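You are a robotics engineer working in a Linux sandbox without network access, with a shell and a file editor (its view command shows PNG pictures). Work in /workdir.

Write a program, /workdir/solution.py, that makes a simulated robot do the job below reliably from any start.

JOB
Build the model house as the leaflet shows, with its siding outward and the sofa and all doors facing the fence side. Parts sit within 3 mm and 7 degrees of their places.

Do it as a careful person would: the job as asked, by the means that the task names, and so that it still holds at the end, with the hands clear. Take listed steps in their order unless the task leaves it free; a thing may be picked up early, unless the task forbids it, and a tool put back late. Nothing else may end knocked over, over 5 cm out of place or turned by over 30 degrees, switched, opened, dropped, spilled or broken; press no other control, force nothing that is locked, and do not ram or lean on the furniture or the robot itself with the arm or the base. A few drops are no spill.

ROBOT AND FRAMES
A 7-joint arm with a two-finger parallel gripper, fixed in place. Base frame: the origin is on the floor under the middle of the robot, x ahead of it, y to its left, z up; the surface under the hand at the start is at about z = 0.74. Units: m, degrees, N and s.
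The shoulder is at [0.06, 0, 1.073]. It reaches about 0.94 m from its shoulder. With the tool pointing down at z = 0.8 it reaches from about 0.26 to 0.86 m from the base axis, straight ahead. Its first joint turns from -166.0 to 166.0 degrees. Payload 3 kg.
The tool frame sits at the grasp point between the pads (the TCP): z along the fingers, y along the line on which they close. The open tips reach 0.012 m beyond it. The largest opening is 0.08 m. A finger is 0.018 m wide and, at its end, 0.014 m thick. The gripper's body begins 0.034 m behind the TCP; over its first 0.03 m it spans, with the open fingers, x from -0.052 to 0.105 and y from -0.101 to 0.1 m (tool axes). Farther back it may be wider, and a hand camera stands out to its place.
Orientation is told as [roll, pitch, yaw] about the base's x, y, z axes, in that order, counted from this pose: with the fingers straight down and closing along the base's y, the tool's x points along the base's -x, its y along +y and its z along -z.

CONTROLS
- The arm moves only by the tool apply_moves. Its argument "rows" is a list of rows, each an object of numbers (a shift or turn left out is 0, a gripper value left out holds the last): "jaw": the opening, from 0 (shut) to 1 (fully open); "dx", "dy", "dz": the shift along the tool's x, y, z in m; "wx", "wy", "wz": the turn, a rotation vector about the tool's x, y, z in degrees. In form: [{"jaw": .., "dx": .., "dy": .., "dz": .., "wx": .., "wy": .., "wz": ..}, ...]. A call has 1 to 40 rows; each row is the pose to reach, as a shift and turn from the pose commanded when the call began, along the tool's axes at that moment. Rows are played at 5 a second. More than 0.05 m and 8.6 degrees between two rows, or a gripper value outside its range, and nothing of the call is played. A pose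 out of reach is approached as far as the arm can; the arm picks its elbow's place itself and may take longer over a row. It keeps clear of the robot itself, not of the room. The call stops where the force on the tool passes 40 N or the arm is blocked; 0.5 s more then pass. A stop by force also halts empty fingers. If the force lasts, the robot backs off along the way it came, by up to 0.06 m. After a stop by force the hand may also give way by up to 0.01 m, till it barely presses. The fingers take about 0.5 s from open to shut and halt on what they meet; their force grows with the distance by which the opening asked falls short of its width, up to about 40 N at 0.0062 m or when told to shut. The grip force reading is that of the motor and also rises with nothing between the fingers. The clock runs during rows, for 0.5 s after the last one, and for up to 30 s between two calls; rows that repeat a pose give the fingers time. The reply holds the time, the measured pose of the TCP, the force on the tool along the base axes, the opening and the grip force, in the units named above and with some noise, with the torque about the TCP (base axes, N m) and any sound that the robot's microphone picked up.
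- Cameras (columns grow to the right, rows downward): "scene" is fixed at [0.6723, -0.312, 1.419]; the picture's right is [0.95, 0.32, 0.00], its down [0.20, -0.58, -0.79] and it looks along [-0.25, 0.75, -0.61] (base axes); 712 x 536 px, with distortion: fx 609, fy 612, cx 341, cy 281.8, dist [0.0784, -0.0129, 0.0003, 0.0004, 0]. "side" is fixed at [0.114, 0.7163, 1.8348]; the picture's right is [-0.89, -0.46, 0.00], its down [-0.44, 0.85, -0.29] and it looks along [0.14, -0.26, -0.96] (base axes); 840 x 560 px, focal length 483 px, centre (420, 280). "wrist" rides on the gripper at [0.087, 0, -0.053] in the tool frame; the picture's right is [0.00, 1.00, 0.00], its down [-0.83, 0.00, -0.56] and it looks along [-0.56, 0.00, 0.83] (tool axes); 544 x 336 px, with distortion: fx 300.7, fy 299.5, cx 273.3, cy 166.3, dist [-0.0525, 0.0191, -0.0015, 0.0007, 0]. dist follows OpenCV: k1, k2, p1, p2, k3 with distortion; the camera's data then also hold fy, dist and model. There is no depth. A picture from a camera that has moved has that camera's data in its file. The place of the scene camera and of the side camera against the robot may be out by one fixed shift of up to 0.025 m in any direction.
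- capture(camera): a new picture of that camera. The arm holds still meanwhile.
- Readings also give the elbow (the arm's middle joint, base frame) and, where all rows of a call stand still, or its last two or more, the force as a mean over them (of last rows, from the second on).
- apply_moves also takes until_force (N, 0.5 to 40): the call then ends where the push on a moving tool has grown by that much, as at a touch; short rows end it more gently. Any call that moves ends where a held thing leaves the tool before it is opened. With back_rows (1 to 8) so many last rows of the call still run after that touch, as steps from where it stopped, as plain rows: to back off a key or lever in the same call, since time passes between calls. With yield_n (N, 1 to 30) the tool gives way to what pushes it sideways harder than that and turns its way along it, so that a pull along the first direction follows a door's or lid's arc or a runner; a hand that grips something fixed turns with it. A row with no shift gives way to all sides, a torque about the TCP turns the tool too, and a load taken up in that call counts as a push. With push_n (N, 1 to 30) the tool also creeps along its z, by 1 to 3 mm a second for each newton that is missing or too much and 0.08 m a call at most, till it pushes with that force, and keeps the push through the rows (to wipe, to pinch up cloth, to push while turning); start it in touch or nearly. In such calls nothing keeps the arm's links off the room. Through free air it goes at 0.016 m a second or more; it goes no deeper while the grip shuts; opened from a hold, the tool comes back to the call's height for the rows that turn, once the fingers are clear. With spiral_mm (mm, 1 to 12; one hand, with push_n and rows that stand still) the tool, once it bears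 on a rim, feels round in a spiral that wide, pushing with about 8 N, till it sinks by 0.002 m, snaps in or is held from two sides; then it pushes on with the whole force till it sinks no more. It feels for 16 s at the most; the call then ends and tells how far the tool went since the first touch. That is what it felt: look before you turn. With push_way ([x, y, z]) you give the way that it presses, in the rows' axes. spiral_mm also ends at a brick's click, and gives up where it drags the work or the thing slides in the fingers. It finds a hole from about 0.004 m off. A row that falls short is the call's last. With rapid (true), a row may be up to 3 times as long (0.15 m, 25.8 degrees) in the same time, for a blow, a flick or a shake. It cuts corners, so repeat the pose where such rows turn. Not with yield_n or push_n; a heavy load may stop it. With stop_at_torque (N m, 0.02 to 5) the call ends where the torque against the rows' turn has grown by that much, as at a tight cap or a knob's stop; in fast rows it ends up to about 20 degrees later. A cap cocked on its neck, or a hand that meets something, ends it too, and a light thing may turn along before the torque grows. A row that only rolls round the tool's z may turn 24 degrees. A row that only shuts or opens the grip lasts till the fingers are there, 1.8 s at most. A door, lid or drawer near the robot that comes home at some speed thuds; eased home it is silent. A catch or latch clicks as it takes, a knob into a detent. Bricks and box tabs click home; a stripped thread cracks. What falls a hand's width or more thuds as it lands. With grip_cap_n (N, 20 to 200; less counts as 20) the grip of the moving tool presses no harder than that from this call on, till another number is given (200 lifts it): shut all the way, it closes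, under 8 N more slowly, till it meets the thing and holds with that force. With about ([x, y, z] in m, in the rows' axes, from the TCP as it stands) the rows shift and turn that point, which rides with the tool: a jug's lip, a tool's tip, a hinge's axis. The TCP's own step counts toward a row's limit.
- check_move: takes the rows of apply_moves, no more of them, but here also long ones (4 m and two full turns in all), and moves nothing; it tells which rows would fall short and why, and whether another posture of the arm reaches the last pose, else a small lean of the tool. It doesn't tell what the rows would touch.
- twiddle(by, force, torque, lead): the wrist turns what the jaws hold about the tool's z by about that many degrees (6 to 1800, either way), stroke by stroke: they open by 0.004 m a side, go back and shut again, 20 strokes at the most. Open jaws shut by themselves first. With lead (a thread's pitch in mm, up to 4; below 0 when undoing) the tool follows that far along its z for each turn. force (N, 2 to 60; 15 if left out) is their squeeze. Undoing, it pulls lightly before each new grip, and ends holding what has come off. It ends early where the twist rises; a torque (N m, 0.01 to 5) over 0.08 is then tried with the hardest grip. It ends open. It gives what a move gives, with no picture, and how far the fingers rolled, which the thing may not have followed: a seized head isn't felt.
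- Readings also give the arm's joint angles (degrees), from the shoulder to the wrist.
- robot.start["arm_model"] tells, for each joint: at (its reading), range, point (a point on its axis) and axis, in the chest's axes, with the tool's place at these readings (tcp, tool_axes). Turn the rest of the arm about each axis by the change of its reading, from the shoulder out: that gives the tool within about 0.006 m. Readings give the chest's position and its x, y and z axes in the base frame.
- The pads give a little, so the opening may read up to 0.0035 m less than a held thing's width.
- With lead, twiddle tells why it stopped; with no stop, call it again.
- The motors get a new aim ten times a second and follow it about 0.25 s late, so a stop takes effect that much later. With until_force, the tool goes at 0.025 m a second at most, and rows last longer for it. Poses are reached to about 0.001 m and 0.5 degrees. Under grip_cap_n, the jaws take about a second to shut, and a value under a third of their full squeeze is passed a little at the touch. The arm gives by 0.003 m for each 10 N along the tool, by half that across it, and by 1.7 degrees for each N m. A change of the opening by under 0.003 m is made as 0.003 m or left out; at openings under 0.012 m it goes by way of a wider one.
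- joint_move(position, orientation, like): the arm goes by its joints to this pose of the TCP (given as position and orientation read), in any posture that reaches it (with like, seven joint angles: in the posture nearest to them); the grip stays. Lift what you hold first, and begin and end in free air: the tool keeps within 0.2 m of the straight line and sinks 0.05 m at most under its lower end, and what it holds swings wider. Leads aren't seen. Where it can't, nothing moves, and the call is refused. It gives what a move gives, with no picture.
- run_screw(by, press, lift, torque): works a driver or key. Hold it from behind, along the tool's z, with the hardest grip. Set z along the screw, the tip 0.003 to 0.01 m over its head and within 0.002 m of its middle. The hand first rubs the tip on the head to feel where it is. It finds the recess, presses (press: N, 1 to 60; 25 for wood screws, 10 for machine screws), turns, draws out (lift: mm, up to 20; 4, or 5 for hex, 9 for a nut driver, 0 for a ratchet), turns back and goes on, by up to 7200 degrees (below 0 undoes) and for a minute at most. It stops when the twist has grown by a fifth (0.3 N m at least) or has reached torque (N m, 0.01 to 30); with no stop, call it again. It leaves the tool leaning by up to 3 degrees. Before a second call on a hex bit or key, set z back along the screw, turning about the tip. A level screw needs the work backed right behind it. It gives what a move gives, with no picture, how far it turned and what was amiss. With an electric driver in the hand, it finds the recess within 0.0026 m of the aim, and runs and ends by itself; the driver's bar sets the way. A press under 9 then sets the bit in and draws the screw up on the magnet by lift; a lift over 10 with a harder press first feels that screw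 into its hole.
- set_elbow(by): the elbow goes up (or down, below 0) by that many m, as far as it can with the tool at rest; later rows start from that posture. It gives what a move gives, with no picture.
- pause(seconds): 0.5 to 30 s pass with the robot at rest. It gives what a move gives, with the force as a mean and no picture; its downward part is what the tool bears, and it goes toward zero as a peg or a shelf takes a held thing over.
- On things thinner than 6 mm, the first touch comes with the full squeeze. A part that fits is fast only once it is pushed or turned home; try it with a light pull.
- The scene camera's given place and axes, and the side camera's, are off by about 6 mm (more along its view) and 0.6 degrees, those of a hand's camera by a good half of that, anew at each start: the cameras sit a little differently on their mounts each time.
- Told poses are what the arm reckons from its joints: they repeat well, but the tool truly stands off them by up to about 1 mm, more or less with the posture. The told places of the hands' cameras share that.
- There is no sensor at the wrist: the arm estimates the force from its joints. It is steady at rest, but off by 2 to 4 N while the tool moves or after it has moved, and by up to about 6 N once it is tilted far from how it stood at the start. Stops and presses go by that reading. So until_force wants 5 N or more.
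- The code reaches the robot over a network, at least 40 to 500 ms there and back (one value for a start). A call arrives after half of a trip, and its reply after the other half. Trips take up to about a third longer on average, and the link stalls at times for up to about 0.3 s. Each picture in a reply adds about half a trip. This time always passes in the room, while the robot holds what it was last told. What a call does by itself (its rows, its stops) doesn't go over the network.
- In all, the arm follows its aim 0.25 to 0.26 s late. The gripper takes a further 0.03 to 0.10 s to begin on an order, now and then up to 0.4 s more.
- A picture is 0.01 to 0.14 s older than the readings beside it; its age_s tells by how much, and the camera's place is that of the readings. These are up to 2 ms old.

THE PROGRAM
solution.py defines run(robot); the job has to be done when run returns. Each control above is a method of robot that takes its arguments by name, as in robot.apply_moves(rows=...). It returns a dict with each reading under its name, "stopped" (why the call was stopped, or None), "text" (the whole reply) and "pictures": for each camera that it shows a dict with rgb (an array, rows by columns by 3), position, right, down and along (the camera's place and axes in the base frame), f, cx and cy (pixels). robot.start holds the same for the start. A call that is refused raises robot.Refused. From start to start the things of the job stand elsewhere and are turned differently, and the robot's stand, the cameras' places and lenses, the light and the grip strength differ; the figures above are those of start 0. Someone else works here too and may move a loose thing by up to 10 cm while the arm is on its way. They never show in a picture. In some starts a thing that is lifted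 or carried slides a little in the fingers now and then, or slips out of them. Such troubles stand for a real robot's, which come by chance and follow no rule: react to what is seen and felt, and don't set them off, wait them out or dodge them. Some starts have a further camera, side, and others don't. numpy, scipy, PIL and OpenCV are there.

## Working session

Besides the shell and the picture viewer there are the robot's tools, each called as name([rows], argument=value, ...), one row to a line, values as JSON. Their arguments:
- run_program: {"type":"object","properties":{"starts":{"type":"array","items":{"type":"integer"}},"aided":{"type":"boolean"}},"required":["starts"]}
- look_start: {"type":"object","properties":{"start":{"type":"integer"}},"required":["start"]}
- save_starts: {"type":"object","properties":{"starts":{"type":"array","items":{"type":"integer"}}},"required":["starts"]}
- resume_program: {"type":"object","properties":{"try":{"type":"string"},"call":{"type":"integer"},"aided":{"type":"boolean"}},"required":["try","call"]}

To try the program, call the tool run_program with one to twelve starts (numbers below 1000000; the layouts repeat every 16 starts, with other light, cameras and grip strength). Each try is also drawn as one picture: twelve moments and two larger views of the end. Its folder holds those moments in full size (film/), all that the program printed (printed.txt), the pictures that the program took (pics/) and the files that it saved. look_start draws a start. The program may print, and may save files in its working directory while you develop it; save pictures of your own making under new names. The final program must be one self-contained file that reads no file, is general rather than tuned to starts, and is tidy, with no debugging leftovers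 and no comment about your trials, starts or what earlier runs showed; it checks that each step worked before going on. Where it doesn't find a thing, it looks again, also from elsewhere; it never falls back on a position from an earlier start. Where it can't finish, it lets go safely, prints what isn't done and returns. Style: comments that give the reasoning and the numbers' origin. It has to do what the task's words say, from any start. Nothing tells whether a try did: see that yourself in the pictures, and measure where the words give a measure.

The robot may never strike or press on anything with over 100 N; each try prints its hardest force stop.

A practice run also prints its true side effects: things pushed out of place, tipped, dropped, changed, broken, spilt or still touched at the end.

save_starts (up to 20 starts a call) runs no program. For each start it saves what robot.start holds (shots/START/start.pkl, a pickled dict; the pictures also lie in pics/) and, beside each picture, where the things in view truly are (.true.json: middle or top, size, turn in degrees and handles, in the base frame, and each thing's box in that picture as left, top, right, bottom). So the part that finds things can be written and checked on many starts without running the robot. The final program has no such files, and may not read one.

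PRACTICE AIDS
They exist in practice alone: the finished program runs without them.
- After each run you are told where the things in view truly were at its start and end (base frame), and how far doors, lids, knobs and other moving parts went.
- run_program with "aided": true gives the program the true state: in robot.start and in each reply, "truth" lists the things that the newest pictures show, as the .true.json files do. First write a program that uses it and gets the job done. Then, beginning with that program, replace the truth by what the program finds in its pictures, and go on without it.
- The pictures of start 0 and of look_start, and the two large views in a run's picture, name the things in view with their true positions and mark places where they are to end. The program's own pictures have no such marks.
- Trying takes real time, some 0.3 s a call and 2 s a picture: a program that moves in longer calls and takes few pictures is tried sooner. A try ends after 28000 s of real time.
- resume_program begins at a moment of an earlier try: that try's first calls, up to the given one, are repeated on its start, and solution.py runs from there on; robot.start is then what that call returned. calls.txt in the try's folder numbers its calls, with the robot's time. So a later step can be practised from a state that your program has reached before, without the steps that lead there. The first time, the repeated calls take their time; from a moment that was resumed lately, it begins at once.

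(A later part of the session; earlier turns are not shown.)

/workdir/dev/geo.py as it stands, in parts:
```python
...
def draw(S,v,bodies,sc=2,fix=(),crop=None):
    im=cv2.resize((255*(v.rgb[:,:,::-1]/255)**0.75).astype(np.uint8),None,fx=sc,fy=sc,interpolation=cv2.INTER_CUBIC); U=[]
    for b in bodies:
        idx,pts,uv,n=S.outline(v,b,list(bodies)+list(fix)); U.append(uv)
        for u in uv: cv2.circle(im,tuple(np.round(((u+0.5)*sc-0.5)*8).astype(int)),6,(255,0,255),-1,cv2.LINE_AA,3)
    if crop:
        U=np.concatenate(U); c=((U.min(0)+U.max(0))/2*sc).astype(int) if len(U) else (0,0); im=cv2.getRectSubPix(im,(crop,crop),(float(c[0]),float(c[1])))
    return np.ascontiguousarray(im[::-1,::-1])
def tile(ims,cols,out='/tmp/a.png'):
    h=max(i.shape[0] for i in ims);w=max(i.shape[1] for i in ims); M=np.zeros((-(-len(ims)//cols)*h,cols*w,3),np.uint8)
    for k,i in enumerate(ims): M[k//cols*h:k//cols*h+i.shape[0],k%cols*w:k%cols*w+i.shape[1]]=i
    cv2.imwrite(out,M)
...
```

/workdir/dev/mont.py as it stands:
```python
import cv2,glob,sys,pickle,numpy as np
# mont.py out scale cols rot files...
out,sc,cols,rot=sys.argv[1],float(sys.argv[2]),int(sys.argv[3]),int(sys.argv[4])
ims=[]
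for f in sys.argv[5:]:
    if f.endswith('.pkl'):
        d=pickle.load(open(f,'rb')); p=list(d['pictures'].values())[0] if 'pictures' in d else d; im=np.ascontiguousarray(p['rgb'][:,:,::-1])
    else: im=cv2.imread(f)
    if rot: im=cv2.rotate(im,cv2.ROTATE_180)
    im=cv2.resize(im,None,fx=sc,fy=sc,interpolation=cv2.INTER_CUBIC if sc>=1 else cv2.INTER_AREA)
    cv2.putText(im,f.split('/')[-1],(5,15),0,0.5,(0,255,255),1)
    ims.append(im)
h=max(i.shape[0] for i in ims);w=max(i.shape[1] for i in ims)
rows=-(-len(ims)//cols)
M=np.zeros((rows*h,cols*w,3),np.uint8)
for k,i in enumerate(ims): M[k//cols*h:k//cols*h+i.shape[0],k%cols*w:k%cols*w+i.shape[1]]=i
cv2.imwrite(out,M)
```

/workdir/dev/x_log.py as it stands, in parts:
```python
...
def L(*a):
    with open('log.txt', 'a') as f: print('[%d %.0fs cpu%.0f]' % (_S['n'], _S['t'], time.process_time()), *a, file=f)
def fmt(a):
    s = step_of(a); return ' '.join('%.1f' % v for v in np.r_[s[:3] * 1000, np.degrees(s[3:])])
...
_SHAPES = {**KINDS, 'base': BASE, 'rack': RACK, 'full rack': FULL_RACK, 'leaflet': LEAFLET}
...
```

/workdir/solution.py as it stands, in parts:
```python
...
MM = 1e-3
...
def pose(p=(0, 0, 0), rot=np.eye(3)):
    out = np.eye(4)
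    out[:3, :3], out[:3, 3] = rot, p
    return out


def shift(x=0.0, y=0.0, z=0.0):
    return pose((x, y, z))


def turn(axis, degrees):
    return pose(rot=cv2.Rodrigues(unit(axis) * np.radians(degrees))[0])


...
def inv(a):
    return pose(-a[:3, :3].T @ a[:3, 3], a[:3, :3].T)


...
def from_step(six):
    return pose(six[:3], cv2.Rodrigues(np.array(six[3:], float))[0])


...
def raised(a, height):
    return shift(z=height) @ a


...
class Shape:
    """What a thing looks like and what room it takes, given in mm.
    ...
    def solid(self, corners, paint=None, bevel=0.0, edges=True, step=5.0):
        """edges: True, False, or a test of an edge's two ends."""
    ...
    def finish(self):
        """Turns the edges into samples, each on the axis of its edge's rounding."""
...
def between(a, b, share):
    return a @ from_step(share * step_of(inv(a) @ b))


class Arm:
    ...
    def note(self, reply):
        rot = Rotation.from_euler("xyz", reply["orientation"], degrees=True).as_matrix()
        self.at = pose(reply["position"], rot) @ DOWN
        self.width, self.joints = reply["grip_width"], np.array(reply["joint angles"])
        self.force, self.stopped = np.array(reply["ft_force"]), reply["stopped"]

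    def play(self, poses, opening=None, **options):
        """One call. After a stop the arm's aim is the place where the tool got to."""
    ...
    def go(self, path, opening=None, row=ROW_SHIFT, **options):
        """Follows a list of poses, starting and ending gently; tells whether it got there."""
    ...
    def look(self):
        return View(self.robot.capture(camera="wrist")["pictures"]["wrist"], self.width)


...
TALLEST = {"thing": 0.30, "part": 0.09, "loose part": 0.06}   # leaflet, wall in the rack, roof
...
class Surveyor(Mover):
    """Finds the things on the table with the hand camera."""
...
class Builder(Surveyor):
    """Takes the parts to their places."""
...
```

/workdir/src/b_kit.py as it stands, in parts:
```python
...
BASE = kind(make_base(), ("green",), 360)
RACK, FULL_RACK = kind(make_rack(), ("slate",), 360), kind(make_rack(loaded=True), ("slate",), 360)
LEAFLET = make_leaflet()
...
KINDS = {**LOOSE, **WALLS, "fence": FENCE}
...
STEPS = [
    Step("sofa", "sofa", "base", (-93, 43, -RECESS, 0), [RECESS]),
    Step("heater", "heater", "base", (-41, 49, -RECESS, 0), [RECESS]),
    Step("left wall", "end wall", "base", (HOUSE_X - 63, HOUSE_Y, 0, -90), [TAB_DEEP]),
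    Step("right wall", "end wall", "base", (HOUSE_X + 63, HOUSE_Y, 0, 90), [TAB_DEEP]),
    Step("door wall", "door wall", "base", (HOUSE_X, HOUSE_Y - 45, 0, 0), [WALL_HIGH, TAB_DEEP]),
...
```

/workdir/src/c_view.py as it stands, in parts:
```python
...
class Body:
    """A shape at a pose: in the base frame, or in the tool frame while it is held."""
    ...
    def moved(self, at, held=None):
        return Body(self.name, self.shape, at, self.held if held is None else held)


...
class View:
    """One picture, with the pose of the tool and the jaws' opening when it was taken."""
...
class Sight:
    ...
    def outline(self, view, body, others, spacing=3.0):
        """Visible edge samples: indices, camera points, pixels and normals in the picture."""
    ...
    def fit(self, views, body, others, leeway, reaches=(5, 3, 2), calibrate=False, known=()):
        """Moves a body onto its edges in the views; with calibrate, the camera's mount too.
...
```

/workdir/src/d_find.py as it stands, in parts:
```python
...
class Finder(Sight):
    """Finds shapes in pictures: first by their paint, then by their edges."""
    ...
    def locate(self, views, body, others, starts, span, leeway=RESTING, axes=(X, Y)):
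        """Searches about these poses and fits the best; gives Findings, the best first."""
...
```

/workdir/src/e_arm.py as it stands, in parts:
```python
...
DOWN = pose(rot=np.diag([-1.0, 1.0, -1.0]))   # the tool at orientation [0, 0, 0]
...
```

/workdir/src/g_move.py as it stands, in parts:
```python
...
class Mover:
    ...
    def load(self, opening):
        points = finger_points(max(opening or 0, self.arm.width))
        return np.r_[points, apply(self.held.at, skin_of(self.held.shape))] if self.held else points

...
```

```bash
cd /workdir && cat > dev/st.py <<'E'
"""dev: load a dumped state. st(run,n) -> (S, view, things, held, d)"""
exec(open('/workdir/dev/data.py').read())
import json
SHN={**KINDS,'base':BASE,'rack':RACK,'full rack':FULL_RACK,'leaflet':LEAFLET}
def pic(run,n,width=0.08):
    f=glob.glob(f'/workdir/runs/{run}*/pics/{n:03d}_wrist.json')[0]; p=json.load(open(f)); p['rgb']=cv2.imread(f[:-4]+'png')[:,:,::-1].copy()
    v=View(p,width); v.tool0=v.tool.copy(); return v
def st(run,n,tag=''):
    f=sorted(glob.glob(f'/workdir/runs/{run}*/st/{n:03d}_*{tag}*.pkl'))[-1]; d=pickle.load(open(f,'rb')); S=Finder(); S.mount=d['mount']; S.table_tint=d['white']
    dec=lambda x: x and Body(x[0],SHN[x[1]],x[2],x[3])
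    return S,pic(run,d['pic'],d['width']),{x[0]:dec(x) for x in d['things']},dec(d['held']),d
E
sed -n 45,80p runs/009_start4/calls.log | cut -c1-200; ls runs/009_start4/st; cat > /tmp/v.py <<'E'
exec(open('/workdir/dev/st.py').read())
S,v,T,h,d=st('009',66); v2=pic('009',76,v.opening)
tile([draw(S,x,[T['base'],h],2)[80:] for x in (v,v2)],1)
E
python /tmp/v.py
```

```text
67 apply_moves {} 1 [0.3317, 0.5831, 0.7967] [0.0, -0.2, 45.7] [-1.4, -0.7, -0.2] 0.0438 [60.1, 39.2, 5.1, 105.2, -5.7, 35.7, 23.0] None
68 apply_moves {'until_force': 12} 5 [0.3315, 0.5829, 0.7846] [0.0, -0.2, 45.7] [-2.2, -0.7, 0.2] 0.0438 [60.2, 40.6, 5.0, 104.7, -5.9, 34.7, 23.2] None
69 apply_moves {} 1 [0.3318, 0.5819, 0.7964] [-0.3, -0.8, 45.7] [-3.4, -0.8, -1.2] 0.0438 [60.4, 38.9, 4.8, 105.8, -6.2, 34.8, 23.6] None
70 apply_moves {'until_force': 12} 5 [0.3317, 0.5819, 0.7851] [-0.3, -0.9, 45.7] [-1.0, -0.2, 0.5] 0.0438 [60.5, 40.3, 4.6, 105.4, -6.4, 33.8, 23.7] None
71 apply_moves {} 1 [0.3313, 0.5829, 0.7961] [0.2, -0.6, 45.7] [-1.1, 1.0, 1.0] 0.0438 [61.4, 39.0, 3.8, 105.6, -4.3, 34.8, 22.1] None
72 apply_moves {'until_force': 12} 5 [0.3312, 0.5832, 0.7847] [0.2, -0.7, 45.7] [-1.4, 0.8, 2.7] 0.0438 [61.5, 40.4, 3.7, 105.2, -4.4, 33.8, 22.3] None
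73 apply_moves {} 1 [0.3321, 0.5818, 0.7969] [0.0, -0.3, 45.6] [-1.7, 1.3, 0.5] 0.0438 [61.2, 38.9, 3.8, 105.5, -4.3, 35.5, 22.1] None
74 apply_moves {'until_force': 12} 5 [0.3319, 0.5818, 0.784] [0.0, -0.2, 45.7] [-1.4, 1.2, 1.4] 0.0438 [61.3, 40.5, 3.8, 105.0, -4.5, 34.5, 22.2] None
75 apply_moves {'until_force': 10} 5 [0.3325, 0.5822, 0.7805] [0.0, -0.2, 45.7] [-2.3, -0.2, 2.5] 0.0438 [61.2, 41.0, 3.8, 104.6, -4.6, 34.3, 22.2] stopped in row 5: the force on the tool changed by a
77 apply_moves {} 1 [0.3318, 0.5812, 0.788] [0.0, -0.2, 45.7] [-1.7, 0.4, 1.4] 0.0438 [61.2, 40.0, 3.9, 105.2, -4.5, 34.8, 22.2] None
78 apply_moves {} 1 [0.3306, 0.5816, 0.7969] [-0.5, -0.4, 46.2] [-2.8, 0.4, 1.5] 0.0438 [61.6, 38.8, 3.7, 105.6, -5.0, 35.5, 22.4] None
79 apply_moves {'until_force': 12} 6 [0.3307, 0.5816, 0.7847] [-0.3, -0.8, 46.2] [-3.0, -0.3, 1.3] 0.0438 [61.6, 40.2, 3.6, 105.6, -5.2, 33.7, 22.5] None
80 apply_moves {} 1 [0.3323, 0.5827, 0.7964] [0.0, -0.1, 45.6] [-2.8, 0.5, -0.1] 0.0438 [61.1, 39.1, 4.1, 105.1, -4.5, 35.8, 22.2] None
81 apply_moves {'until_force': 12} 6 [0.3322, 0.5828, 0.7846] [-0.1, -0.2, 45.7] [-0.9, 0.5, 1.7] 0.0438 [61.1, 40.6, 3.9, 104.7, -4.7, 34.7, 22.3] None
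82 apply_moves {} 1 [0.3311, 0.5814, 0.7962] [0.1, -0.6, 45.6] [-1.0, -0.5, 0.7] 0.0438 [61.0, 38.8, 4.1, 105.9, -4.6, 34.8, 22.3] None
83 apply_moves {'until_force': 12} 6 [0.3312, 0.5825, 0.7849] [0.1, -0.6, 45.7] [-1.0, -0.3, 1.2] 0.0438 [61.1, 40.3, 4.0, 105.3, -4.8, 33.9, 22.5] None
84 apply_moves {} 1 [0.3312, 0.5822, 0.7966] [-0.4, -0.8, 45.7] [-1.0, -0.1, -0.1] 0.0438 [61.4, 38.8, 3.8, 105.8, -5.2, 34.9, 22.9] None
85 apply_moves {'until_force': 12} 6 [0.3311, 0.5824, 0.7845] [-0.3, -0.8, 45.7] [-2.5, 0.2, 1.4] 0.0438 [61.5, 40.3, 3.7, 105.4, -5.3, 33.8, 23.0] None
86 apply_moves {'until_force': 10} 5 [0.3313, 0.5825, 0.7814] [0.0, -1.0, 45.8] [-2.3, 1.0, 1.3] 0.0438 [61.2, 40.6, 3.9, 105.5, -5.2, 33.1, 22.7] stopped in row 5: the force on the tool changed by as
88 apply_moves {} 1 [0.3315, 0.5823, 0.7887] [-0.2, -0.5, 45.8] [-0.4, 1.2, -0.1] 0.0438 [61.2, 39.9, 4.0, 105.3, -5.1, 34.6, 22.7] None
89 apply_moves {} 1 [0.3322, 0.5811, 0.7963] [-0.4, -0.1, 45.8] [-0.8, 1.0, 1.1] 0.0438 [61.0, 39.0, 4.1, 105.3, -5.1, 35.9, 22.5] None
90 apply_moves {'until_force': 12} 6 [0.3328, 0.5814, 0.7847] [-0.4, -0.1, 45.8] [-1.6, 0.3, 0.7] 0.0438 [61.1, 40.5, 4.0, 104.8, -5.2, 35.0, 22.6] None
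91 apply_moves {} 1 [0.3318, 0.5812, 0.7964] [-0.2, -0.5, 45.8] [-1.8, 0.2, -0.7] 0.0438 [60.9, 38.9, 4.2, 105.8, -5.2, 35.1, 22.6] None
92 apply_moves {'until_force': 12} 5 [0.3318, 0.5819, 0.7841] [-0.2, -0.6, 45.8] [-2.0, -0.4, 0.9] 0.0438 [61.0, 40.4, 4.1, 105.2, -5.3, 34.1, 22.7] None
93 apply_moves {} 1 [0.3325, 0.5811, 0.7968] [0.1, -0.5, 45.4] [-1.4, -0.5, 1.1] 0.0438 [60.6, 38.9, 4.4, 105.7, -4.9, 35.1, 22.6] None
94 apply_moves {'until_force': 12} 5 [0.3323, 0.5813, 0.7849] [0.1, -0.5, 45.4] [-2.8, -1.2, 0.2] 0.0438 [60.7, 40.3, 4.3, 105.3, -5.1, 34.0, 22.7] None
95 apply_moves {} 1 [0.3321, 0.5812, 0.7971] [0.1, -0.5, 45.9] [-2.1, 0.9, -1.0] 0.0438 [60.5, 38.8, 4.6, 105.8, -5.1, 35.1, 22.3] None
96 apply_moves {'until_force': 12} 5 [0.3328, 0.5823, 0.7851] [0.1, -0.5, 45.9] [-1.2, -0.2, 1.2] 0.0438 [60.6, 40.4, 4.5, 105.2, -5.3, 34.1, 22.3] None
97 apply_moves {'until_force': 10} 5 [0.3324, 0.582, 0.7805] [0.1, -0.5, 45.9] [-2.1, 0.2, 1.3] 0.0438 [60.6, 41.0, 4.4, 105.0, -5.4, 33.8, 22.4] stopped in row 5: the force on the tool changed by as 
99 apply_moves {} 1 [0.3323, 0.5812, 0.7882] [0.1, -0.5, 45.9] [-2.2, 0.4, -1.4] 0.0438 [60.5, 39.9, 4.6, 105.5, -5.3, 34.3, 22.4] None
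100 apply_moves {} 1 [0.3302, 0.5824, 0.7968] [-0.4, -0.7, 45.9] [-3.0, -1.1, -0.5] 0.0438 [61.1, 38.8, 4.3, 105.8, -5.7, 35.1, 23.1] None
101 apply_moves {'until_force': 12} 5 [0.3305, 0.5833, 0.7853] [-0.4, -0.7, 45.9] [-1.3, -0.9, 1.0] 0.0438 [61.1, 40.4, 4.2, 105.1, -5.8, 34.1, 23.2] None
102 apply_moves {} 1 [0.3302, 0.5828, 0.7963] [0.1, -0.5, 45.4] [-2.6, -1.0, 0.6] 0.0438 [60.6, 39.0, 4.7, 105.6, -5.2, 35.1, 23.0] None
103 apply_moves {'until_force': 12} 6 [0.331, 0.5827, 0.7844] [0.1, -0.5, 45.4] [-1.7, -0.7, 1.4] 0.0438 [60.7, 40.5, 4.5, 105.2, -5.4, 34.1, 23.1] None
104 apply_moves {} 1 [0.3305, 0.5825, 0.7957] [0.1, -0.5, 45.9] [-1.3, -1.5, -0.5] 0.0438 [60.4, 39.0, 4.8, 105.6, -5.4, 35.1, 22.6] None
105 apply_moves {'until_force': 12} 5 [0.331, 0.5828, 0.7843] [0.1, -0.5, 45.9] [-1.7, -0.4, 0.2] 0.0438 [60.5, 40.5, 4.7, 105.1, -5.5, 34.1, 22.7] None
048_do_sofa.pkl
048_survey.pkl
050_part.pkl
064_held.pkl
066_held.pklTraceback (most recent call last):
  File "/tmp/v.py", line 2, in <module>
    S,v,T,h,d=st('009',66); v2=pic('009',76,v.opening)
              ~~^^^^^^^^^^
  File "<string>", line 11, in st
  File "<string>", line 6, in pic
IndexError: list index out of range
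```

```bash
cd /workdir && ls runs/009_start4/pics | grep png | tr '\n' ' '; grep -n capture runs/009_start4/calls.txt | tail -9
```

```text
000_scene.png 000_side.png 000_wrist.png 002_wrist.png 005_wrist.png 009_wrist.png 011_wrist.png 013_wrist.png 017_wrist.png 021_wrist.png 024_wrist.png 028_wrist.png 030_wrist.png 034_wrist.png 036_wrist.png 039_wrist.png 043_wrist.png 047_wrist.png 050_wrist.png 054_wrist.png 058_wrist.png 062_wrist.png 064_wrist.png 081_wrist.png 083_wrist.png 095_wrist.png 107_wrist.png 119_wrist.png 131_wrist.png 144_wrist.png 156_wrist.png 50:50 120.8 s capture
64:64 139.8 s capture
66:66 141.7 s capture
76:76 153.5 s capture
87:87 165.9 s capture
98:98 178.0 s capture
109:109 189.9 s capture
120:120 201.9 s capture
131:131 214.2 s capture
```

```bash
cd /workdir && python - <<'E'
p='dev/st.py'; s=open(p).read()
s=s.replace("""    f=glob.glob(f'/workdir/runs/{run}*/pics/{n:03d}_wrist.json')[0]; p=""","""    r=glob.glob(f'/workdir/runs/{run}*')[0]; caps=[int(l.split()[0]) for l in open(r+'/calls.txt') if 'capture' in l]
    F=sorted(glob.glob(r+'/pics/*_wrist.json'),key=lambda f:int(os.path.basename(f).split('_')[0])); f=F[caps.index(n)-len(caps)]; p=""")
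open(p,'w').write(s)
E
python /tmp/v.py
```

```text
(no output)
```

View /tmp/a.png

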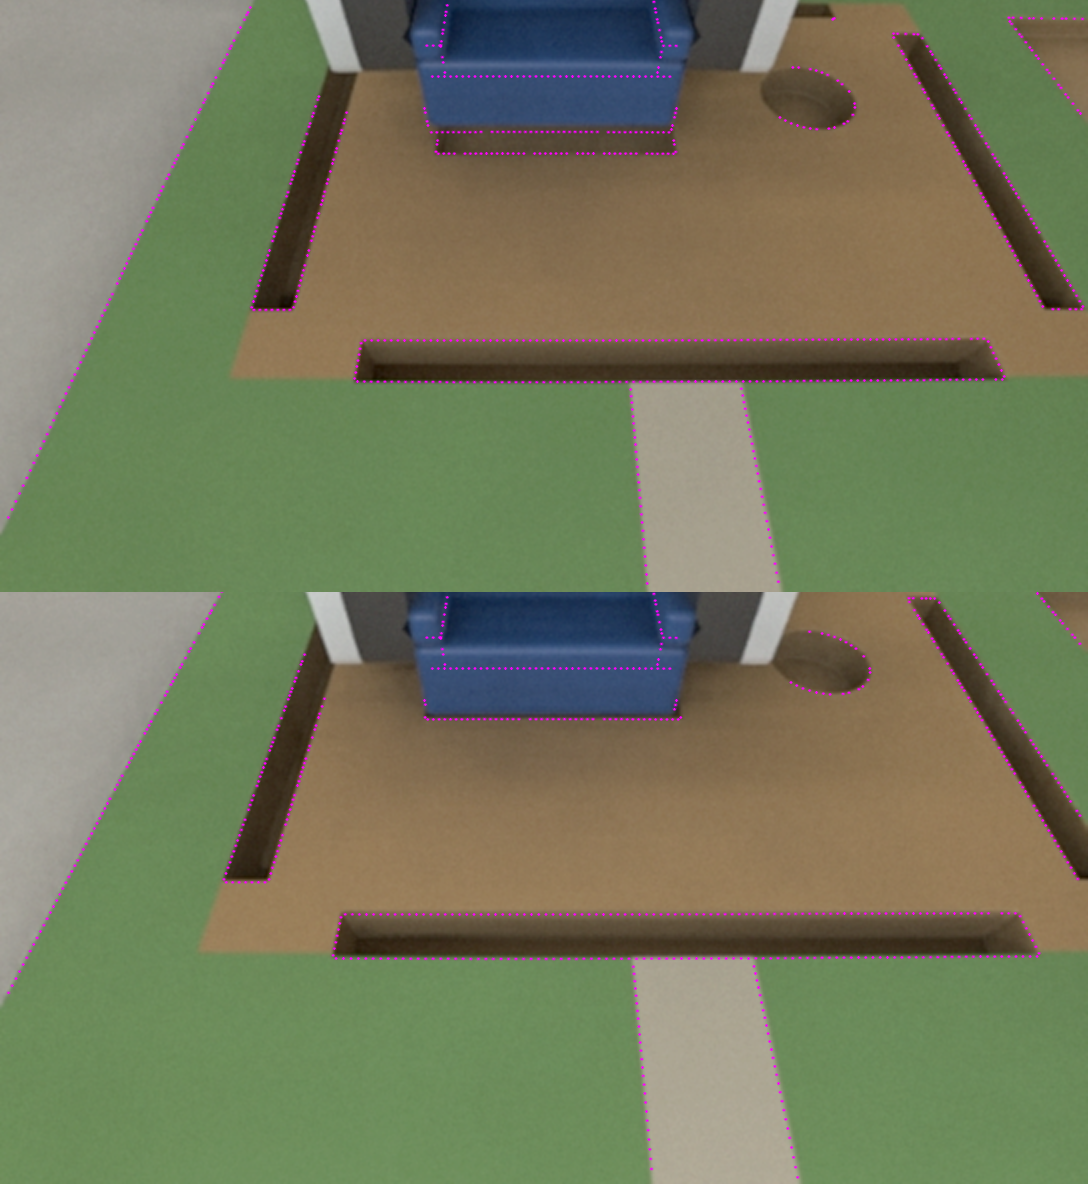

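```bash
cd /workdir && cat > dev/build.py <<'E'
"""build.py [final] [state=RUN:N] [extra dev modules]: concatenates src modules (+ logging unless final) into solution.py"""
import sys,os,glob,base64
parts=[open(f).read().strip('\n') for f in sorted(glob.glob('/workdir/src/*.py'))]
args=sys.argv[1:]
if 'final' not in args:
    parts.append(open('/workdir/dev/x_log.py').read().replace('#HOOKS',open('/workdir/dev/hooks.py').read()))
    for m in args:
        if m.startswith('state='):
            r,n=m[6:].split(':'); f=sorted(glob.glob(f'/workdir/runs/{r}*/st/{int(n):03d}_*.pkl'))[0]; print(f)
            parts.append('import base64\n_STATE=pickle.loads(base64.b64decode(%r))\n'%base64.b64encode(open(f,'rb').read())+open('/workdir/dev/x_resume.py').read())
        else: parts.append(open(f'/workdir/dev/{m}.py').read())
open('/workdir/solution.py','w').write('\n\n\n'.join(parts)+'\n')
compile(open('/workdir/solution.py').read(),'solution.py','exec')
E
cat > dev/x_resume.py <<'E'
def _restore(b):
    d = _STATE; dec = lambda x: x and Body(x[0], _SHAPES[x[1]], x[2], x[3])
    b.things = {x[0]: dec(x) for x in d['things']}; b.carriers = d['carriers']; b.held = dec(d['held']); b.sight.mount = d['mount']; b.sight.table_tint = d['white']
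    b.table = d['table']; b.built = d['built'] or {'base': 'base'}; b.arm.aim = d['aim']; b.unknown = TALLEST['loose part']; b.views = []
    b.outline = Shape().solid(d['outline'] / MM, edges=False).finish()
    return b
Surveyor.survey = _restore
E
cat > dev/x_exp1.py <<'E'
def _run(robot):
    b = _restore(Builder(robot)); A = b.arm; T = raised(A.aim, 0.003)
    def rep(tag, t=T): L(tag, 'aim', fmt(inv(t) @ A.aim), '| at', fmt(inv(t) @ A.at), '| j', A.joints)
    def updown(aim): A.go([raised(aim, 0.012)]); A.go([aim], row=0.004)
    for k in range(4): updown(T); rep('A')
    aim = T
    for k in range(6): aim = pose(T[:3, 3] - A.at[:3, 3]) @ aim; updown(aim); rep('B')
    aim = T; W = shift(0.004, 0.004, -0.008) @ turn((1, 1, 1), 3)
    def wig(aim): A.play([aim @ W, aim @ W, between(aim @ W, aim, 0.5), between(aim @ W, aim, 0.8), aim])
    for k in range(3): wig(T); rep('C')
    for k in range(4): aim = T @ inv(A.at) @ aim; wig(aim); rep('C2')
    aim = T; updown(T); rep('D0')
    for k in range(7): aim = pose(0.7 * (T[:3, 3] - A.at[:3, 3])) @ aim; A.play([aim]); rep('D')
    updown(T); rep('E0')
    for k in (1, 2, 3, 4, 5, 6, 5, 4, 3, 2, 1, 0): A.play([T @ shift(y=0.0003 * k)]); rep('E')
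    def dither(aim, r, w):
        A.play([aim @ from_step(np.r_[np.array([np.cos(a), np.sin(a), 0]) * r * s, np.radians(w) * s * np.array([np.sin(a), np.cos(a), np.cos(a + 1)])]) for a, s in zip(np.arange(12) * 2 * np.pi / 4, np.linspace(1, 0.1, 12))] + [aim])
    for k in range(3): dither(T @ shift(0.0005 * k, 0, 0), 0.0015, 1); rep('F')
    A.go([raised(T, -0.007)], row=0.004); rep('pre')
    r = robot.apply_moves(rows=[{}] * 3, push_n=10, spiral_mm=4); A.note(r); rep('spiral'); L(r['text'])
    A.look()
    r = robot.set_elbow(by=0.2); L(r['text'])
E
python dev/build.py state=009:66 x_exp1
```

```text
/workdir/runs/009_start4/st/066_held.pkl
```

resume_program(try="009_start4", call=65, aided=true)

```text
start 4: the program ran to its end; ended at 213 s after 57 calls; force stops 0; side effects: house sofa is still touched; picture: runs/010_start4/film.png
truly, at the start (base frame, m): garden base middle [0.369, 0.486, 0.75], turned -44.0 degrees; end wall middle [0.055, 0.634, 0.789], turned -27.0 degrees; end wall middle [0.075, 0.674, 0.789], turned -27.0 degrees; window wall middle [0.096, 0.714, 0.785], turned -27.0 degrees; door wall middle [0.034, 0.594, 0.785], turned -27.0 degrees; fence panel middle [0.087, 0.795, 0.768], turned -27.0 degrees; fence panel middle [0.167, 0.754, 0.768], turned -27.0 degrees; model sofa middle [0.112, 0.46, 0.753], turned -50.0 degrees; model water heater middle [0.422, 0.088, 0.763], turned -48.0 degrees; attic floor middle [0.608, 0.306, 0.753], turned -34.0 degrees; house roof middle [0.496, 0.221, 0.768], turned -46.0 degrees; chimney middle [0.384, 0.273, 0.761], turned 85.0 degrees; model garage middle [0.612, 0.035, 0.762], turned -11.0 degrees; garage roof middle [0.386, 0.188, 0.748], turned 47.0 degrees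; model pool middle [0.276, 0.328, 0.75], turned -35.0 degrees; model doghouse middle [0.591, 0.14, 0.755], turned -119.0 degrees
truly, at the end (base frame, m): garden base middle [0.369, 0.486, 0.75], turned -44.0 degrees; end wall middle [0.055, 0.634, 0.789], turned -27.0 degrees; end wall middle [0.075, 0.674, 0.789], turned -27.0 degrees; window wall middle [0.096, 0.714, 0.785], turned -27.0 degrees; door wall middle [0.034, 0.594, 0.785], turned -27.0 degrees; fence panel middle [0.087, 0.795, 0.768], turned -27.0 degrees; fence panel middle [0.167, 0.754, 0.768], turned -27.0 degrees; model sofa middle [0.332, 0.581, 0.768], turned -44.0 degrees; model water heater middle [0.422, 0.088, 0.763], turned -48.0 degrees; attic floor middle [0.608, 0.306, 0.753], turned -34.0 degrees; house roof middle [0.496, 0.221, 0.768], turned -46.0 degrees; chimney middle [0.384, 0.273, 0.761], turned 85.0 degrees; model garage middle [0.612, 0.035, 0.762], turned -11.0 degrees; garage roof middle [0.386, 0.188, 0.748], turned 47.0 degrees; model pool middle [0.276, 0.328, 0.75], turned -35.0 degrees; model doghouse middle [0.591, 0.14, 0.755], turned -119.0 degrees
```

```bash
cd /workdir; sed 's/^\[[0-9]* \([0-9]*s\) cpu[0-9]*\]/\1/' runs/010_start4/log.txt | cut -c1-330
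```

```text
144s A aim -0.0 -0.0 0.0 0.0 0.0 0.0 | at -0.1 -0.0 -0.2 0.0 0.2 0.1 | j [ 60.1  39.7   5.1 105.2  -5.9  35.2  23.1]
146s A aim 0.0 0.0 0.0 0.0 0.0 0.0 | at -0.5 0.2 0.0 0.0 0.2 0.1 | j [ 61.4  39.7   3.8 105.2  -4.4  35.1  22.2]
149s A aim -0.0 -0.0 0.0 0.0 0.0 0.0 | at -0.2 0.5 -0.1 0.0 0.2 0.1 | j [ 61.3  39.7   3.9 105.1  -4.5  35.2  22.3]
151s A aim 0.0 0.0 0.0 0.0 0.0 0.0 | at 0.0 0.1 0.2 0.0 0.2 0.1 | j [ 61.2  39.7   4.  105.2  -4.6  35.1  22.3]
153s B aim -0.0 -0.1 -0.2 0.0 0.0 0.0 | at 0.0 -0.0 -0.5 0.0 0.2 0.1 | j [ 61.1  39.6   4.  105.3  -4.7  35.2  22.4]
156s B aim -0.1 -0.1 0.3 0.0 0.0 0.0 | at -0.3 0.2 0.4 0.0 0.2 0.1 | j [ 61.1  39.7   4.1 105.2  -4.7  35.1  22.4]
158s B aim 0.2 -0.2 -0.1 0.0 0.0 0.0 | at -0.0 -0.1 0.2 0.0 0.2 0.1 | j [ 61.   39.7   4.2 105.2  -4.8  35.1  22.5]
160s B aim 0.3 -0.1 -0.3 0.0 0.0 0.0 | at 0.3 -0.2 -0.5 0.0 0.2 0.1 | j [ 60.9  39.6   4.2 105.3  -4.9  35.1  22.5]
163s B aim 0.0 0.1 0.2 0.0 0.0 0.0 | at -0.0 -0.3 0.0 0.1 0.2 0.1 | j [ 60.8  39.7   4.3 105.3  -5.   35.1  22.5]
165s B aim 0.0 0.4 0.2 0.0 0.0 0.0 | at -0.3 0.0 0.2 0.0 0.2 0.1 | j [ 60.8  39.7   4.4 105.1  -5.   35.2  22.6]
167s C aim 0.0 0.0 0.0 0.0 0.0 0.0 | at -0.7 -0.1 -0.2 0.1 0.2 0.2 | j [ 60.8  39.7   4.4 105.   -5.1  35.3  22.7]
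168s C aim 0.0 0.0 0.0 0.0 0.0 0.0 | at 0.1 0.0 0.5 0.0 0.0 -0.1 | j [ 60.7  39.7   4.5 105.3  -5.2  34.8  22.5]
170s C aim 0.0 0.0 0.0 0.0 0.0 0.0 | at 1.0 0.2 0.4 0.1 0.1 -0.1 | j [ 60.7  39.6   4.5 105.5  -5.3  34.8  22.6]
172s C2 aim -1.0 -0.2 -0.4 -0.1 -0.1 0.1 | at -0.9 -0.4 0.0 -0.4 0.1 -0.0 | j [ 60.3  39.7   4.8 105.3  -5.   34.8  22.3]
173s C2 aim -0.1 0.2 -0.4 0.3 -0.2 0.1 | at 0.3 0.2 -0.5 0.2 0.0 0.1 | j [ 60.8  39.6   4.4 105.4  -5.4  35.   23. ]
175s C2 aim -0.4 -0.0 0.1 0.0 -0.2 0.0 | at -0.2 0.0 -0.3 -0.1 0.0 0.1 | j [ 60.5  39.6   4.6 105.4  -5.3  34.8  22.7]
176s C2 aim -0.2 -0.0 0.4 0.1 -0.2 -0.1 | at 0.2 -0.0 0.3 0.2 -0.3 -0.2 | j [ 60.8  39.5   4.4 105.7  -5.7  34.4  22.9]
179s D0 aim 0.0 0.0 0.0 0.0 -0.0 0.0 | at 0.1 0.2 0.0 -0.2 -0.1 -0.3 | j [ 60.4  39.5   4.8 105.6  -5.4  34.6  22.4]
179s D aim -0.1 -0.1 -0.0 0.0 0.0 0.0 | at 0.1 0.2 -0.2 -0.2 -0.1 -0.3 | j [ 60.3  39.5   4.8 105.6  -5.4  34.6  22.4]
180s D aim -0.2 -0.2 0.1 0.0 0.0 0.0 | at 0.1 0.2 -0.2 -0.2 -0.1 -0.3 | j [ 60.3  39.5   4.8 105.6  -5.4  34.6  22.4]
181s D aim -0.2 -0.4 0.3 0.0 0.0 0.0 | at 0.1 0.2 -0.2 -0.2 -0.1 -0.3 | j [ 60.3  39.5   4.8 105.6  -5.4  34.6  22.4]
182s D aim -0.3 -0.5 0.4 0.0 0.0 0.0 | at 0.1 0.2 -0.2 -0.2 -0.1 -0.3 | j [ 60.3  39.5   4.8 105.6  -5.4  34.6  22.4]
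182s D aim -0.4 -0.6 0.5 0.0 0.0 0.0 | at -0.7 -0.2 0.2 -0.2 -0.1 -0.2 | j [ 60.3  39.7   4.8 105.4  -5.4  34.6  22.4]
183s D aim 0.1 -0.5 0.4 0.0 0.0 0.0 | at 0.0 -0.2 0.2 -0.2 -0.1 -0.3 | j [ 60.3  39.6   4.8 105.5  -5.4  34.6  22.4]
184s D aim 0.0 -0.3 0.3 0.0 0.0 0.0 | at 0.0 -0.2 0.2 -0.2 -0.1 -0.3 | j [ 60.3  39.6   4.8 105.6  -5.4  34.5  22.4]
186s E0 aim -0.0 -0.0 0.0 0.0 0.0 0.0 | at -0.2 0.1 0.0 -0.2 -0.1 -0.3 | j [ 60.3  39.7   4.9 105.4  -5.5  34.7  22.4]
187s E aim 0.0 0.3 0.0 0.0 0.0 0.0 | at -0.2 0.1 0.0 -0.2 -0.1 -0.3 | j [ 60.3  39.6   4.9 105.4  -5.5  34.6  22.4]
188s E aim -0.0 0.6 0.0 0.0 0.0 0.0 | at 0.0 1.1 0.1 -0.2 -0.1 -0.3 | j [ 60.4  39.6   4.9 105.5  -5.5  34.6  22.5]
189s E aim 0.0 0.9 0.0 0.0 0.0 0.0 | at -0.0 1.0 0.1 -0.2 -0.1 -0.3 | j [ 60.4  39.6   4.9 105.5  -5.5  34.6  22.5]
189s E aim -0.0 1.2 0.0 0.0 0.0 0.0 | at -0.0 1.0 0.1 -0.2 -0.1 -0.3 | j [ 60.4  39.6   4.9 105.5  -5.5  34.6  22.5]
190s E aim 0.0 1.5 0.0 0.0 0.0 0.0 | at -0.0 1.0 0.1 -0.2 -0.1 -0.3 | j [ 60.4  39.6   4.9 105.5  -5.5  34.6  22.5]
191s E aim 0.0 1.8 0.0 0.0 0.0 0.0 | at 0.3 1.8 0.1 -0.2 -0.1 -0.3 | j [ 60.4  39.6   4.9 105.5  -5.5  34.6  22.6]
192s E aim 0.0 1.5 0.0 0.0 0.0 0.0 | at 0.4 1.7 0.1 -0.2 -0.1 -0.3 | j [ 60.4  39.6   4.9 105.5  -5.5  34.6  22.6]
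192s E aim -0.0 1.2 0.0 0.0 0.0 0.0 | at 0.3 1.7 0.1 -0.2 -0.1 -0.3 | j [ 60.4  39.6   4.9 105.5  -5.5  34.6  22.6]
193s E aim 0.0 0.9 0.0 0.0 0.0 0.0 | at 0.1 0.9 0.2 -0.2 -0.1 -0.3 | j [ 60.3  39.6   4.9 105.5  -5.5  34.6  22.5]
194s E aim -0.0 0.6 0.0 0.0 0.0 0.0 | at 0.2 1.0 0.3 -0.2 -0.1 -0.3 | j [ 60.3  39.6   4.9 105.5  -5.5  34.6  22.5]
195s E aim 0.0 0.3 0.0 0.0 0.0 0.0 | at 0.1 0.9 0.3 -0.2 -0.1 -0.3 | j [ 60.3  39.6   4.9 105.5  -5.5  34.6  22.5]
195s E aim 0.0 0.0 0.0 0.0 0.0 0.0 | at -0.3 -0.1 0.2 -0.2 -0.1 -0.2 | j [ 60.3  39.7   4.9 105.4  -5.5  34.6  22.4]
199s F aim 0.0 0.0 0.0 0.0 0.0 0.0 | at -0.3 -0.3 -0.3 0.0 0.1 -0.3 | j [ 60.3  39.6   4.9 105.3  -5.6  35.   22.6]
202s F aim 0.5 0.0 0.0 0.0 0.0 0.0 | at 0.5 0.2 -0.2 0.1 0.0 -0.3 | j [ 60.3  39.5   4.9 105.5  -5.8  34.9  22.8]
205s F aim 1.0 0.0 0.0 0.0 0.0 0.0 | at 1.1 0.0 0.2 0.0 0.2 -0.0 | j [ 61.5  39.5   3.7 105.5  -4.3  34.9  22.1]
206s pre aim -0.3 0.7 0.5 -0.1 -0.1 -0.0 | at -0.3 0.7 0.5 -0.1 -0.1 -0.0 | j [ 61.5  39.7   3.7 105.3  -4.3  34.6  22.1]
212s   call apply_moves {'push_n': 10, 'spiral_mm': 4} stopped: stopped in row 3: it sank and bears again, or is held from two sides; the commanded pose is now the measured one [] F [-2.0, 0.5, 0.7] w 0.0433 j [61.7, 39.9, 3.2, 106.3, -5.1, 32.3, 22.7] 
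212s spiral aim -0.3 0.7 0.5 -0.1 -0.1 -0.0 | at -0.2 -1.9 5.7 0.1 -1.3 0.1 | j [ 61.7  39.9   3.2 106.3  -5.1  32.3  22.7]
212s t: 212.3
position: [0.3326, 0.5809, 0.7854]
orientation: [-0.1, -1.7, 45.7]
ft_force: [-2.0, 0.5, 0.7]
mean force: [-1.86, 0.67, 8.33]
moment: [-0.03, -0.18, -0.08]
grip_width: 0.0433
gripper_force: 26.0
joint angles: [61.7, 39.9, 3.2, 106.3, -5.1, 32.3, 22.7]
elbow: [0.182, 0.2362, 1.263]
joints allow a turn about the tool's z of: [130.0, -260.0]
the tool went since the first touch: [0.0016, -0.0021, -0.0053]
chest position: [0.0, -0.0001, 1.0731]
chest axes: [[1.0, 0.0, 0.0], [0.0, 1.0, 0.0], [0.0, 0.0, 1.0]]
stopped in row 3: it sank and bears again, or is held from two sides; the commanded pose is now the measured one
213s   call set_elbow {'by': 0.2} stopped: None [] F [-1.6, 0.8, 0.2] w 0.0433 j [61.8, 39.9, 3.2, 106.3, -5.1, 32.4, 22.8] 
213s t: 213.3
position: [0.3326, 0.581, 0.7854]
orientation: [-0.1, -1.7, 45.7]
ft_force: [-1.6, 0.8, 0.2]
moment: [-0.03, -0.16, -0.06]
grip_width: 0.0433
gripper_force: 26.3
joint angles: [61.8, 39.9, 3.2, 106.3, -5.1, 32.4, 22.8]
elbow: [0.182, 0.2362, 1.263]
out of reach, approached as far as the arm can: row 1
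chest position: [0.0, -0.0001, 1.0731]
chest axes: [[1.0, 0.0, 0.0], [0.0, 1.0, 0.0], [0.0, 0.0, 1.0]]
213s END
```

```bash
cd /workdir && cut -c1-110 runs/010_start4/calls.log | awk 'NR%4==1 || NR>47'; ls runs/010_start4/pics; python dev/mont.py /tmp/a.png 1 2 1 runs/009_start4/pics/083_wrist.png $(ls runs/010_start4/pics/*wrist.png | tail -1)
```

```text
1 apply_moves {} 1 [0.331, 0.5817, 0.8032] [-0.1, -0.2, 45.7] [-1.2, 0.5, 0.0] 0.0438 [60.0, 38.2, 5.2, 105.7,
5 apply_moves {} 1 [0.3314, 0.5825, 0.8034] [0.0, -0.2, 45.7] [-0.7, 1.2, 0.5] 0.0438 [61.2, 38.2, 4.0, 105.5,
9 apply_moves {} 1 [0.3311, 0.5818, 0.8033] [-0.1, -0.2, 45.7] [-0.8, -0.2, -0.5] 0.0433 [61.1, 38.1, 4.1, 105
13 apply_moves {} 1 [0.3311, 0.5817, 0.8028] [-0.1, -0.1, 45.7] [-2.0, 0.1, 1.0] 0.0433 [60.9, 38.2, 4.3, 105.
17 apply_moves {} 1 [0.331, 0.5816, 0.8033] [0.0, -0.2, 45.7] [-1.1, -0.5, -0.6] 0.0433 [60.8, 38.1, 4.4, 105.
21 apply_moves {} 5 [0.3316, 0.5825, 0.7913] [-0.1, -0.2, 45.6] [-1.0, 1.1, -0.4] 0.0433 [60.8, 39.7, 4.4, 105
25 apply_moves {} 5 [0.3307, 0.582, 0.7916] [-0.2, -0.4, 45.7] [-0.8, -1.0, 0.1] 0.0433 [60.8, 39.6, 4.4, 105.
29 apply_moves {} 5 [0.3309, 0.5821, 0.7911] [0.2, -0.5, 46.1] [-1.1, 0.4, 0.9] 0.0433 [60.4, 39.5, 4.8, 105.6
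33 apply_moves {} 1 [0.3309, 0.5821, 0.7913] [0.2, -0.5, 46.1] [-1.0, 0.3, 1.0] 0.0433 [60.3, 39.5, 4.8, 105.6
37 apply_moves {} 1 [0.331, 0.5817, 0.8036] [0.2, -0.5, 46.1] [-1.3, 1.5, -1.0] 0.0433 [60.2, 38.0, 5.0, 106.0
41 apply_moves {} 1 [0.3304, 0.5828, 0.791] [0.2, -0.5, 46.1] [-0.7, 0.8, 0.1] 0.0433 [60.4, 39.6, 4.9, 105.5,
45 apply_moves {} 1 [0.3296, 0.583, 0.791] [0.2, -0.5, 46.1] [-0.4, 0.9, -0.1] 0.0433 [60.4, 39.6, 4.9, 105.5,
48 apply_moves {} 1 [0.3303, 0.5826, 0.7908] [0.2, -0.5, 46.1] [-0.4, 0.5, 0.2] 0.0433 [60.3, 39.6, 4.9, 105.5
49 apply_moves {} 1 [0.3304, 0.5826, 0.7908] [0.2, -0.5, 46.1] [-0.2, 0.7, 0.2] 0.0433 [60.3, 39.6, 4.9, 105.5
50 apply_moves {} 1 [0.3314, 0.5822, 0.7909] [0.2, -0.5, 46.0] [-0.2, 0.8, -0.5] 0.0433 [60.3, 39.7, 4.9, 105.
51 apply_moves {} 13 [0.3315, 0.5821, 0.7914] [0.0, -0.3, 46.1] [-0.1, -0.3, -0.2] 0.0433 [60.3, 39.6, 4.9, 10
52 apply_moves {} 13 [0.3306, 0.5818, 0.7913] [-0.1, -0.4, 46.1] [-0.1, 0.4, 0.0] 0.0433 [60.3, 39.5, 4.9, 105
53 apply_moves {} 13 [0.3303, 0.5813, 0.7909] [0.0, -0.2, 45.8] [-1.3, 0.9, 0.7] 0.0433 [61.5, 39.5, 3.7, 105.
54 apply_moves {} 4 [0.3308, 0.5828, 0.7906] [0.1, -0.5, 45.8] [-2.6, -1.8, 11.7] 0.0433 [61.5, 39.7, 3.7, 105
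55 apply_moves {'push_n': 10, 'spiral_mm': 4} 3 [0.3326, 0.5809, 0.7854] [-0.1, -1.7, 45.7] [-2.0, 0.5, 0.7] 0
57 set_elbow {'by': 0.2} 0 [0.3326, 0.581, 0.7854] [-0.1, -1.7, 45.7] [-1.6, 0.8, 0.2] 0.0433 [61.8, 39.9, 3.2
146_wrist.json
146_wrist.png
```

View /tmp/a.png

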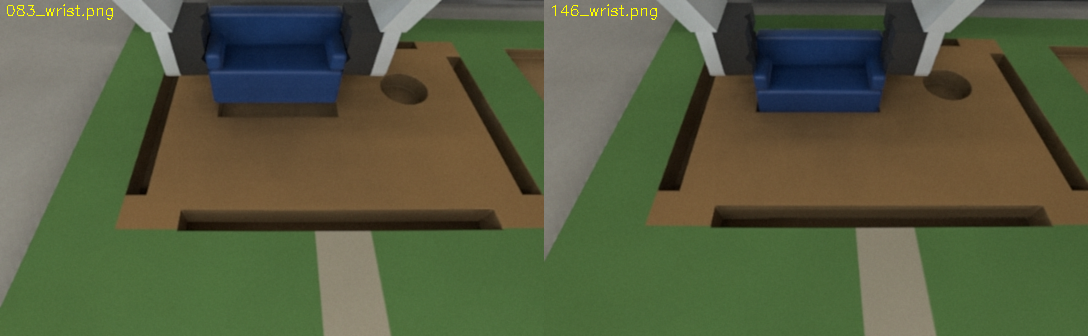

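```bash
cd /workdir && cat > /tmp/v.py <<'E'
exec(open('/workdir/dev/st.py').read())
S,v,T,h,d=st('009',66)
p=json.load(open('runs/010_start4/pics/146_wrist.json')); p['rgb']=cv2.imread('runs/010_start4/pics/146_wrist.png')[:,:,::-1].copy(); v3=View(p,0.0433)
V=[v]+[pic('009',n,v.opening) for n in (76,87,98,109,120,131)]+[v3]; ims=[]
for x in V:
    hh=h if x is not v3 else h.moved(shift(z=0.01)@h.at)
    b,sp=S.fit([x],T['base'],[hh],(3,3,3,0.1,0.1,1)); goal=b.at@STEPS[0].place
    r=S.locate([x],hh,[b],[hh.at],0.004,(4,0.5,4,.3,3,.3),(X,Z))[0]
    print('base',fmt(inv(T['base'].at)@b.at),'tcp in goal',fmt(inv(goal)@x.tool)[:3],'sofa',fmt(inv(goal)@x.tool@r.body.at),'%.2f'%r.edges)
    if x in (V[1],v3): ims.append(draw(S,x,[r.body],5,fix=[b],crop=760)[130:-130]); ims.append(draw(S,x,[r.body],5,fix=[b],crop=760)[130:-130])
    if x in (V[1],v3):
        U=S.outline(x,r.body,[b])[2]; c=((U.min(0)+U.max(0))/2*5).astype(int); im=cv2.resize((255*(x.rgb[:,:,::-1]/255)**0.6).astype(np.uint8),None,fx=5,fy=5,interpolation=cv2.INTER_CUBIC)
        ims[-1]=cv2.getRectSubPix(im,(760,760),(float(c[0]),float(c[1])))[::-1,::-1][130:-130]
tile(ims,2)
E
python /tmp/v.py
```

```text
base [0.03, -0.03, -0.01, -0.03, 0.0, -0.0] tcp in goal [-1.18, -0.82, 30.67] sofa [-1.28, -0.48, 11.42, -0.31, 0.11, 0.04] 0.83
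base [-0.05, 0.21, 0.12, -0.02, -0.02, -0.02] tcp in goal [-0.41, 0.07, 22.79] sofa [-0.79, -2.45, 5.22, -5.15, 0.1, 0.11] 0.75
base [-0.11, 0.03, 0.19, 0.04, 0.01, -0.04] tcp in goal [-1.38, -0.65, 23.74] sofa [-1.48, -0.58, 5.15, -2.46, 0.03, 0.18] 0.79
base [-0.01, 0.1, 0.12, -0.12, -0.05, -0.01] tcp in goal [-0.27, -0.08, 22.85] sofa [-0.46, -1.36, 4.82, -3.73, 0.09, 0.28] 0.76
base [-0.02, 0.17, 0.25, 0.05, 0.06, -0.03] tcp in goal [-2.65, -0.32, 23.81] sofa [-2.58, -0.73, 5.41, -3.05, -0.28, 0.27] 0.80
base [-0.05, 0.19, 0.06, -0.02, -0.0, 0.01] tcp in goal [-1.62, 0.73, 23.64] sofa [-2.1, 0.59, 5.22, -2.36, 0.37, 0.1] 0.81
base [0.08, 0.39, -0.0, 0.07, 0.03, 0.09] tcp in goal [-2.03, -1.01, 23.65] sofa [-2.02, -1.48, 5.27, -2.83, -0.07, 0.03] 0.75
base [0.2, -0.37, 0.02, 0.01, -0.0, 0.06] tcp in goal [0.4, -0.43, 27.52] sofa [0.46, 9.85, -3.14, 13.84, 0.18, -0.28] 0.79
```

```bash
cd /workdir && cat > /tmp/w.py <<'E'
exec(open('/workdir/dev/st.py').read())
for s in range(16):
    d=pickle.load(open(f'shots/{s}/start.pkl','rb')); v=View(d['pictures']['wrist']); rot=Rotation.from_euler("xyz",d["orientation"],degrees=True).as_matrix(); at=pose(d['position'],rot)@DOWN
    print(s,fmt(inv(at)@v.tool),v.size,v.focal.round(), d['pictures']['wrist'].keys() if s==0 else '')
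E
python /tmp/w.py
```

```text
0 [0.8, -0.45, 0.23, -0.06, -0.01, 0.07] [544 336] [301. 300.] dict_keys(['position', 'right', 'down', 'along', 'f', 'cx', 'cy', 'fy', 'dist', 'model', 'age_s', 'rgb'])
1 [-0.6, -0.58, 0.14, -0.12, -0.01, 0.0] [544 336] [301. 300.] 
2 [0.07, 1.09, 0.05, 0.02, -0.03, 0.06] [544 336] [301. 300.] 
3 [0.51, 1.22, -0.02, -0.06, 0.12, 0.03] [544 336] [301. 300.] 
4 [0.42, 1.1, 0.02, 0.05, 0.02, -0.14] [544 336] [301. 300.] 
5 [-0.07, 1.04, 0.15, -0.05, 0.03, 0.01] [544 336] [301. 300.] 
6 [-0.66, 0.41, -0.0, 0.02, -0.07, -0.02] [544 336] [301. 300.] 
7 [-1.25, -0.22, -0.08, -0.03, -0.05, 0.03] [544 336] [301. 300.] 
8 [0.34, -0.85, 0.32, 0.05, 0.15, -0.09] [544 336] [301. 300.] 
9 [0.44, 0.47, -0.3, 0.03, -0.07, -0.06] [544 336] [301. 300.] 
10 [0.7, -0.28, 0.03, 0.01, -0.01, 0.12] [544 336] [301. 300.] 
11 [-0.94, -0.7, -0.16, 0.12, -0.14, 0.13] [544 336] [301. 300.] 
12 [0.1, 0.72, -0.11, -0.06, -0.01, -0.04] [544 336] [301. 300.] 
13 [0.81, -0.26, -0.19, -0.14, 0.01, -0.01] [544 336] [301. 300.] 
14 [0.01, -0.53, -0.05, -0.04, -0.1, 0.05] [544 336] [301. 300.] 
15 [-0.06, -1.03, 0.17, 0.03, 0.04, 0.01] [544 336] [301. 300.] 
```

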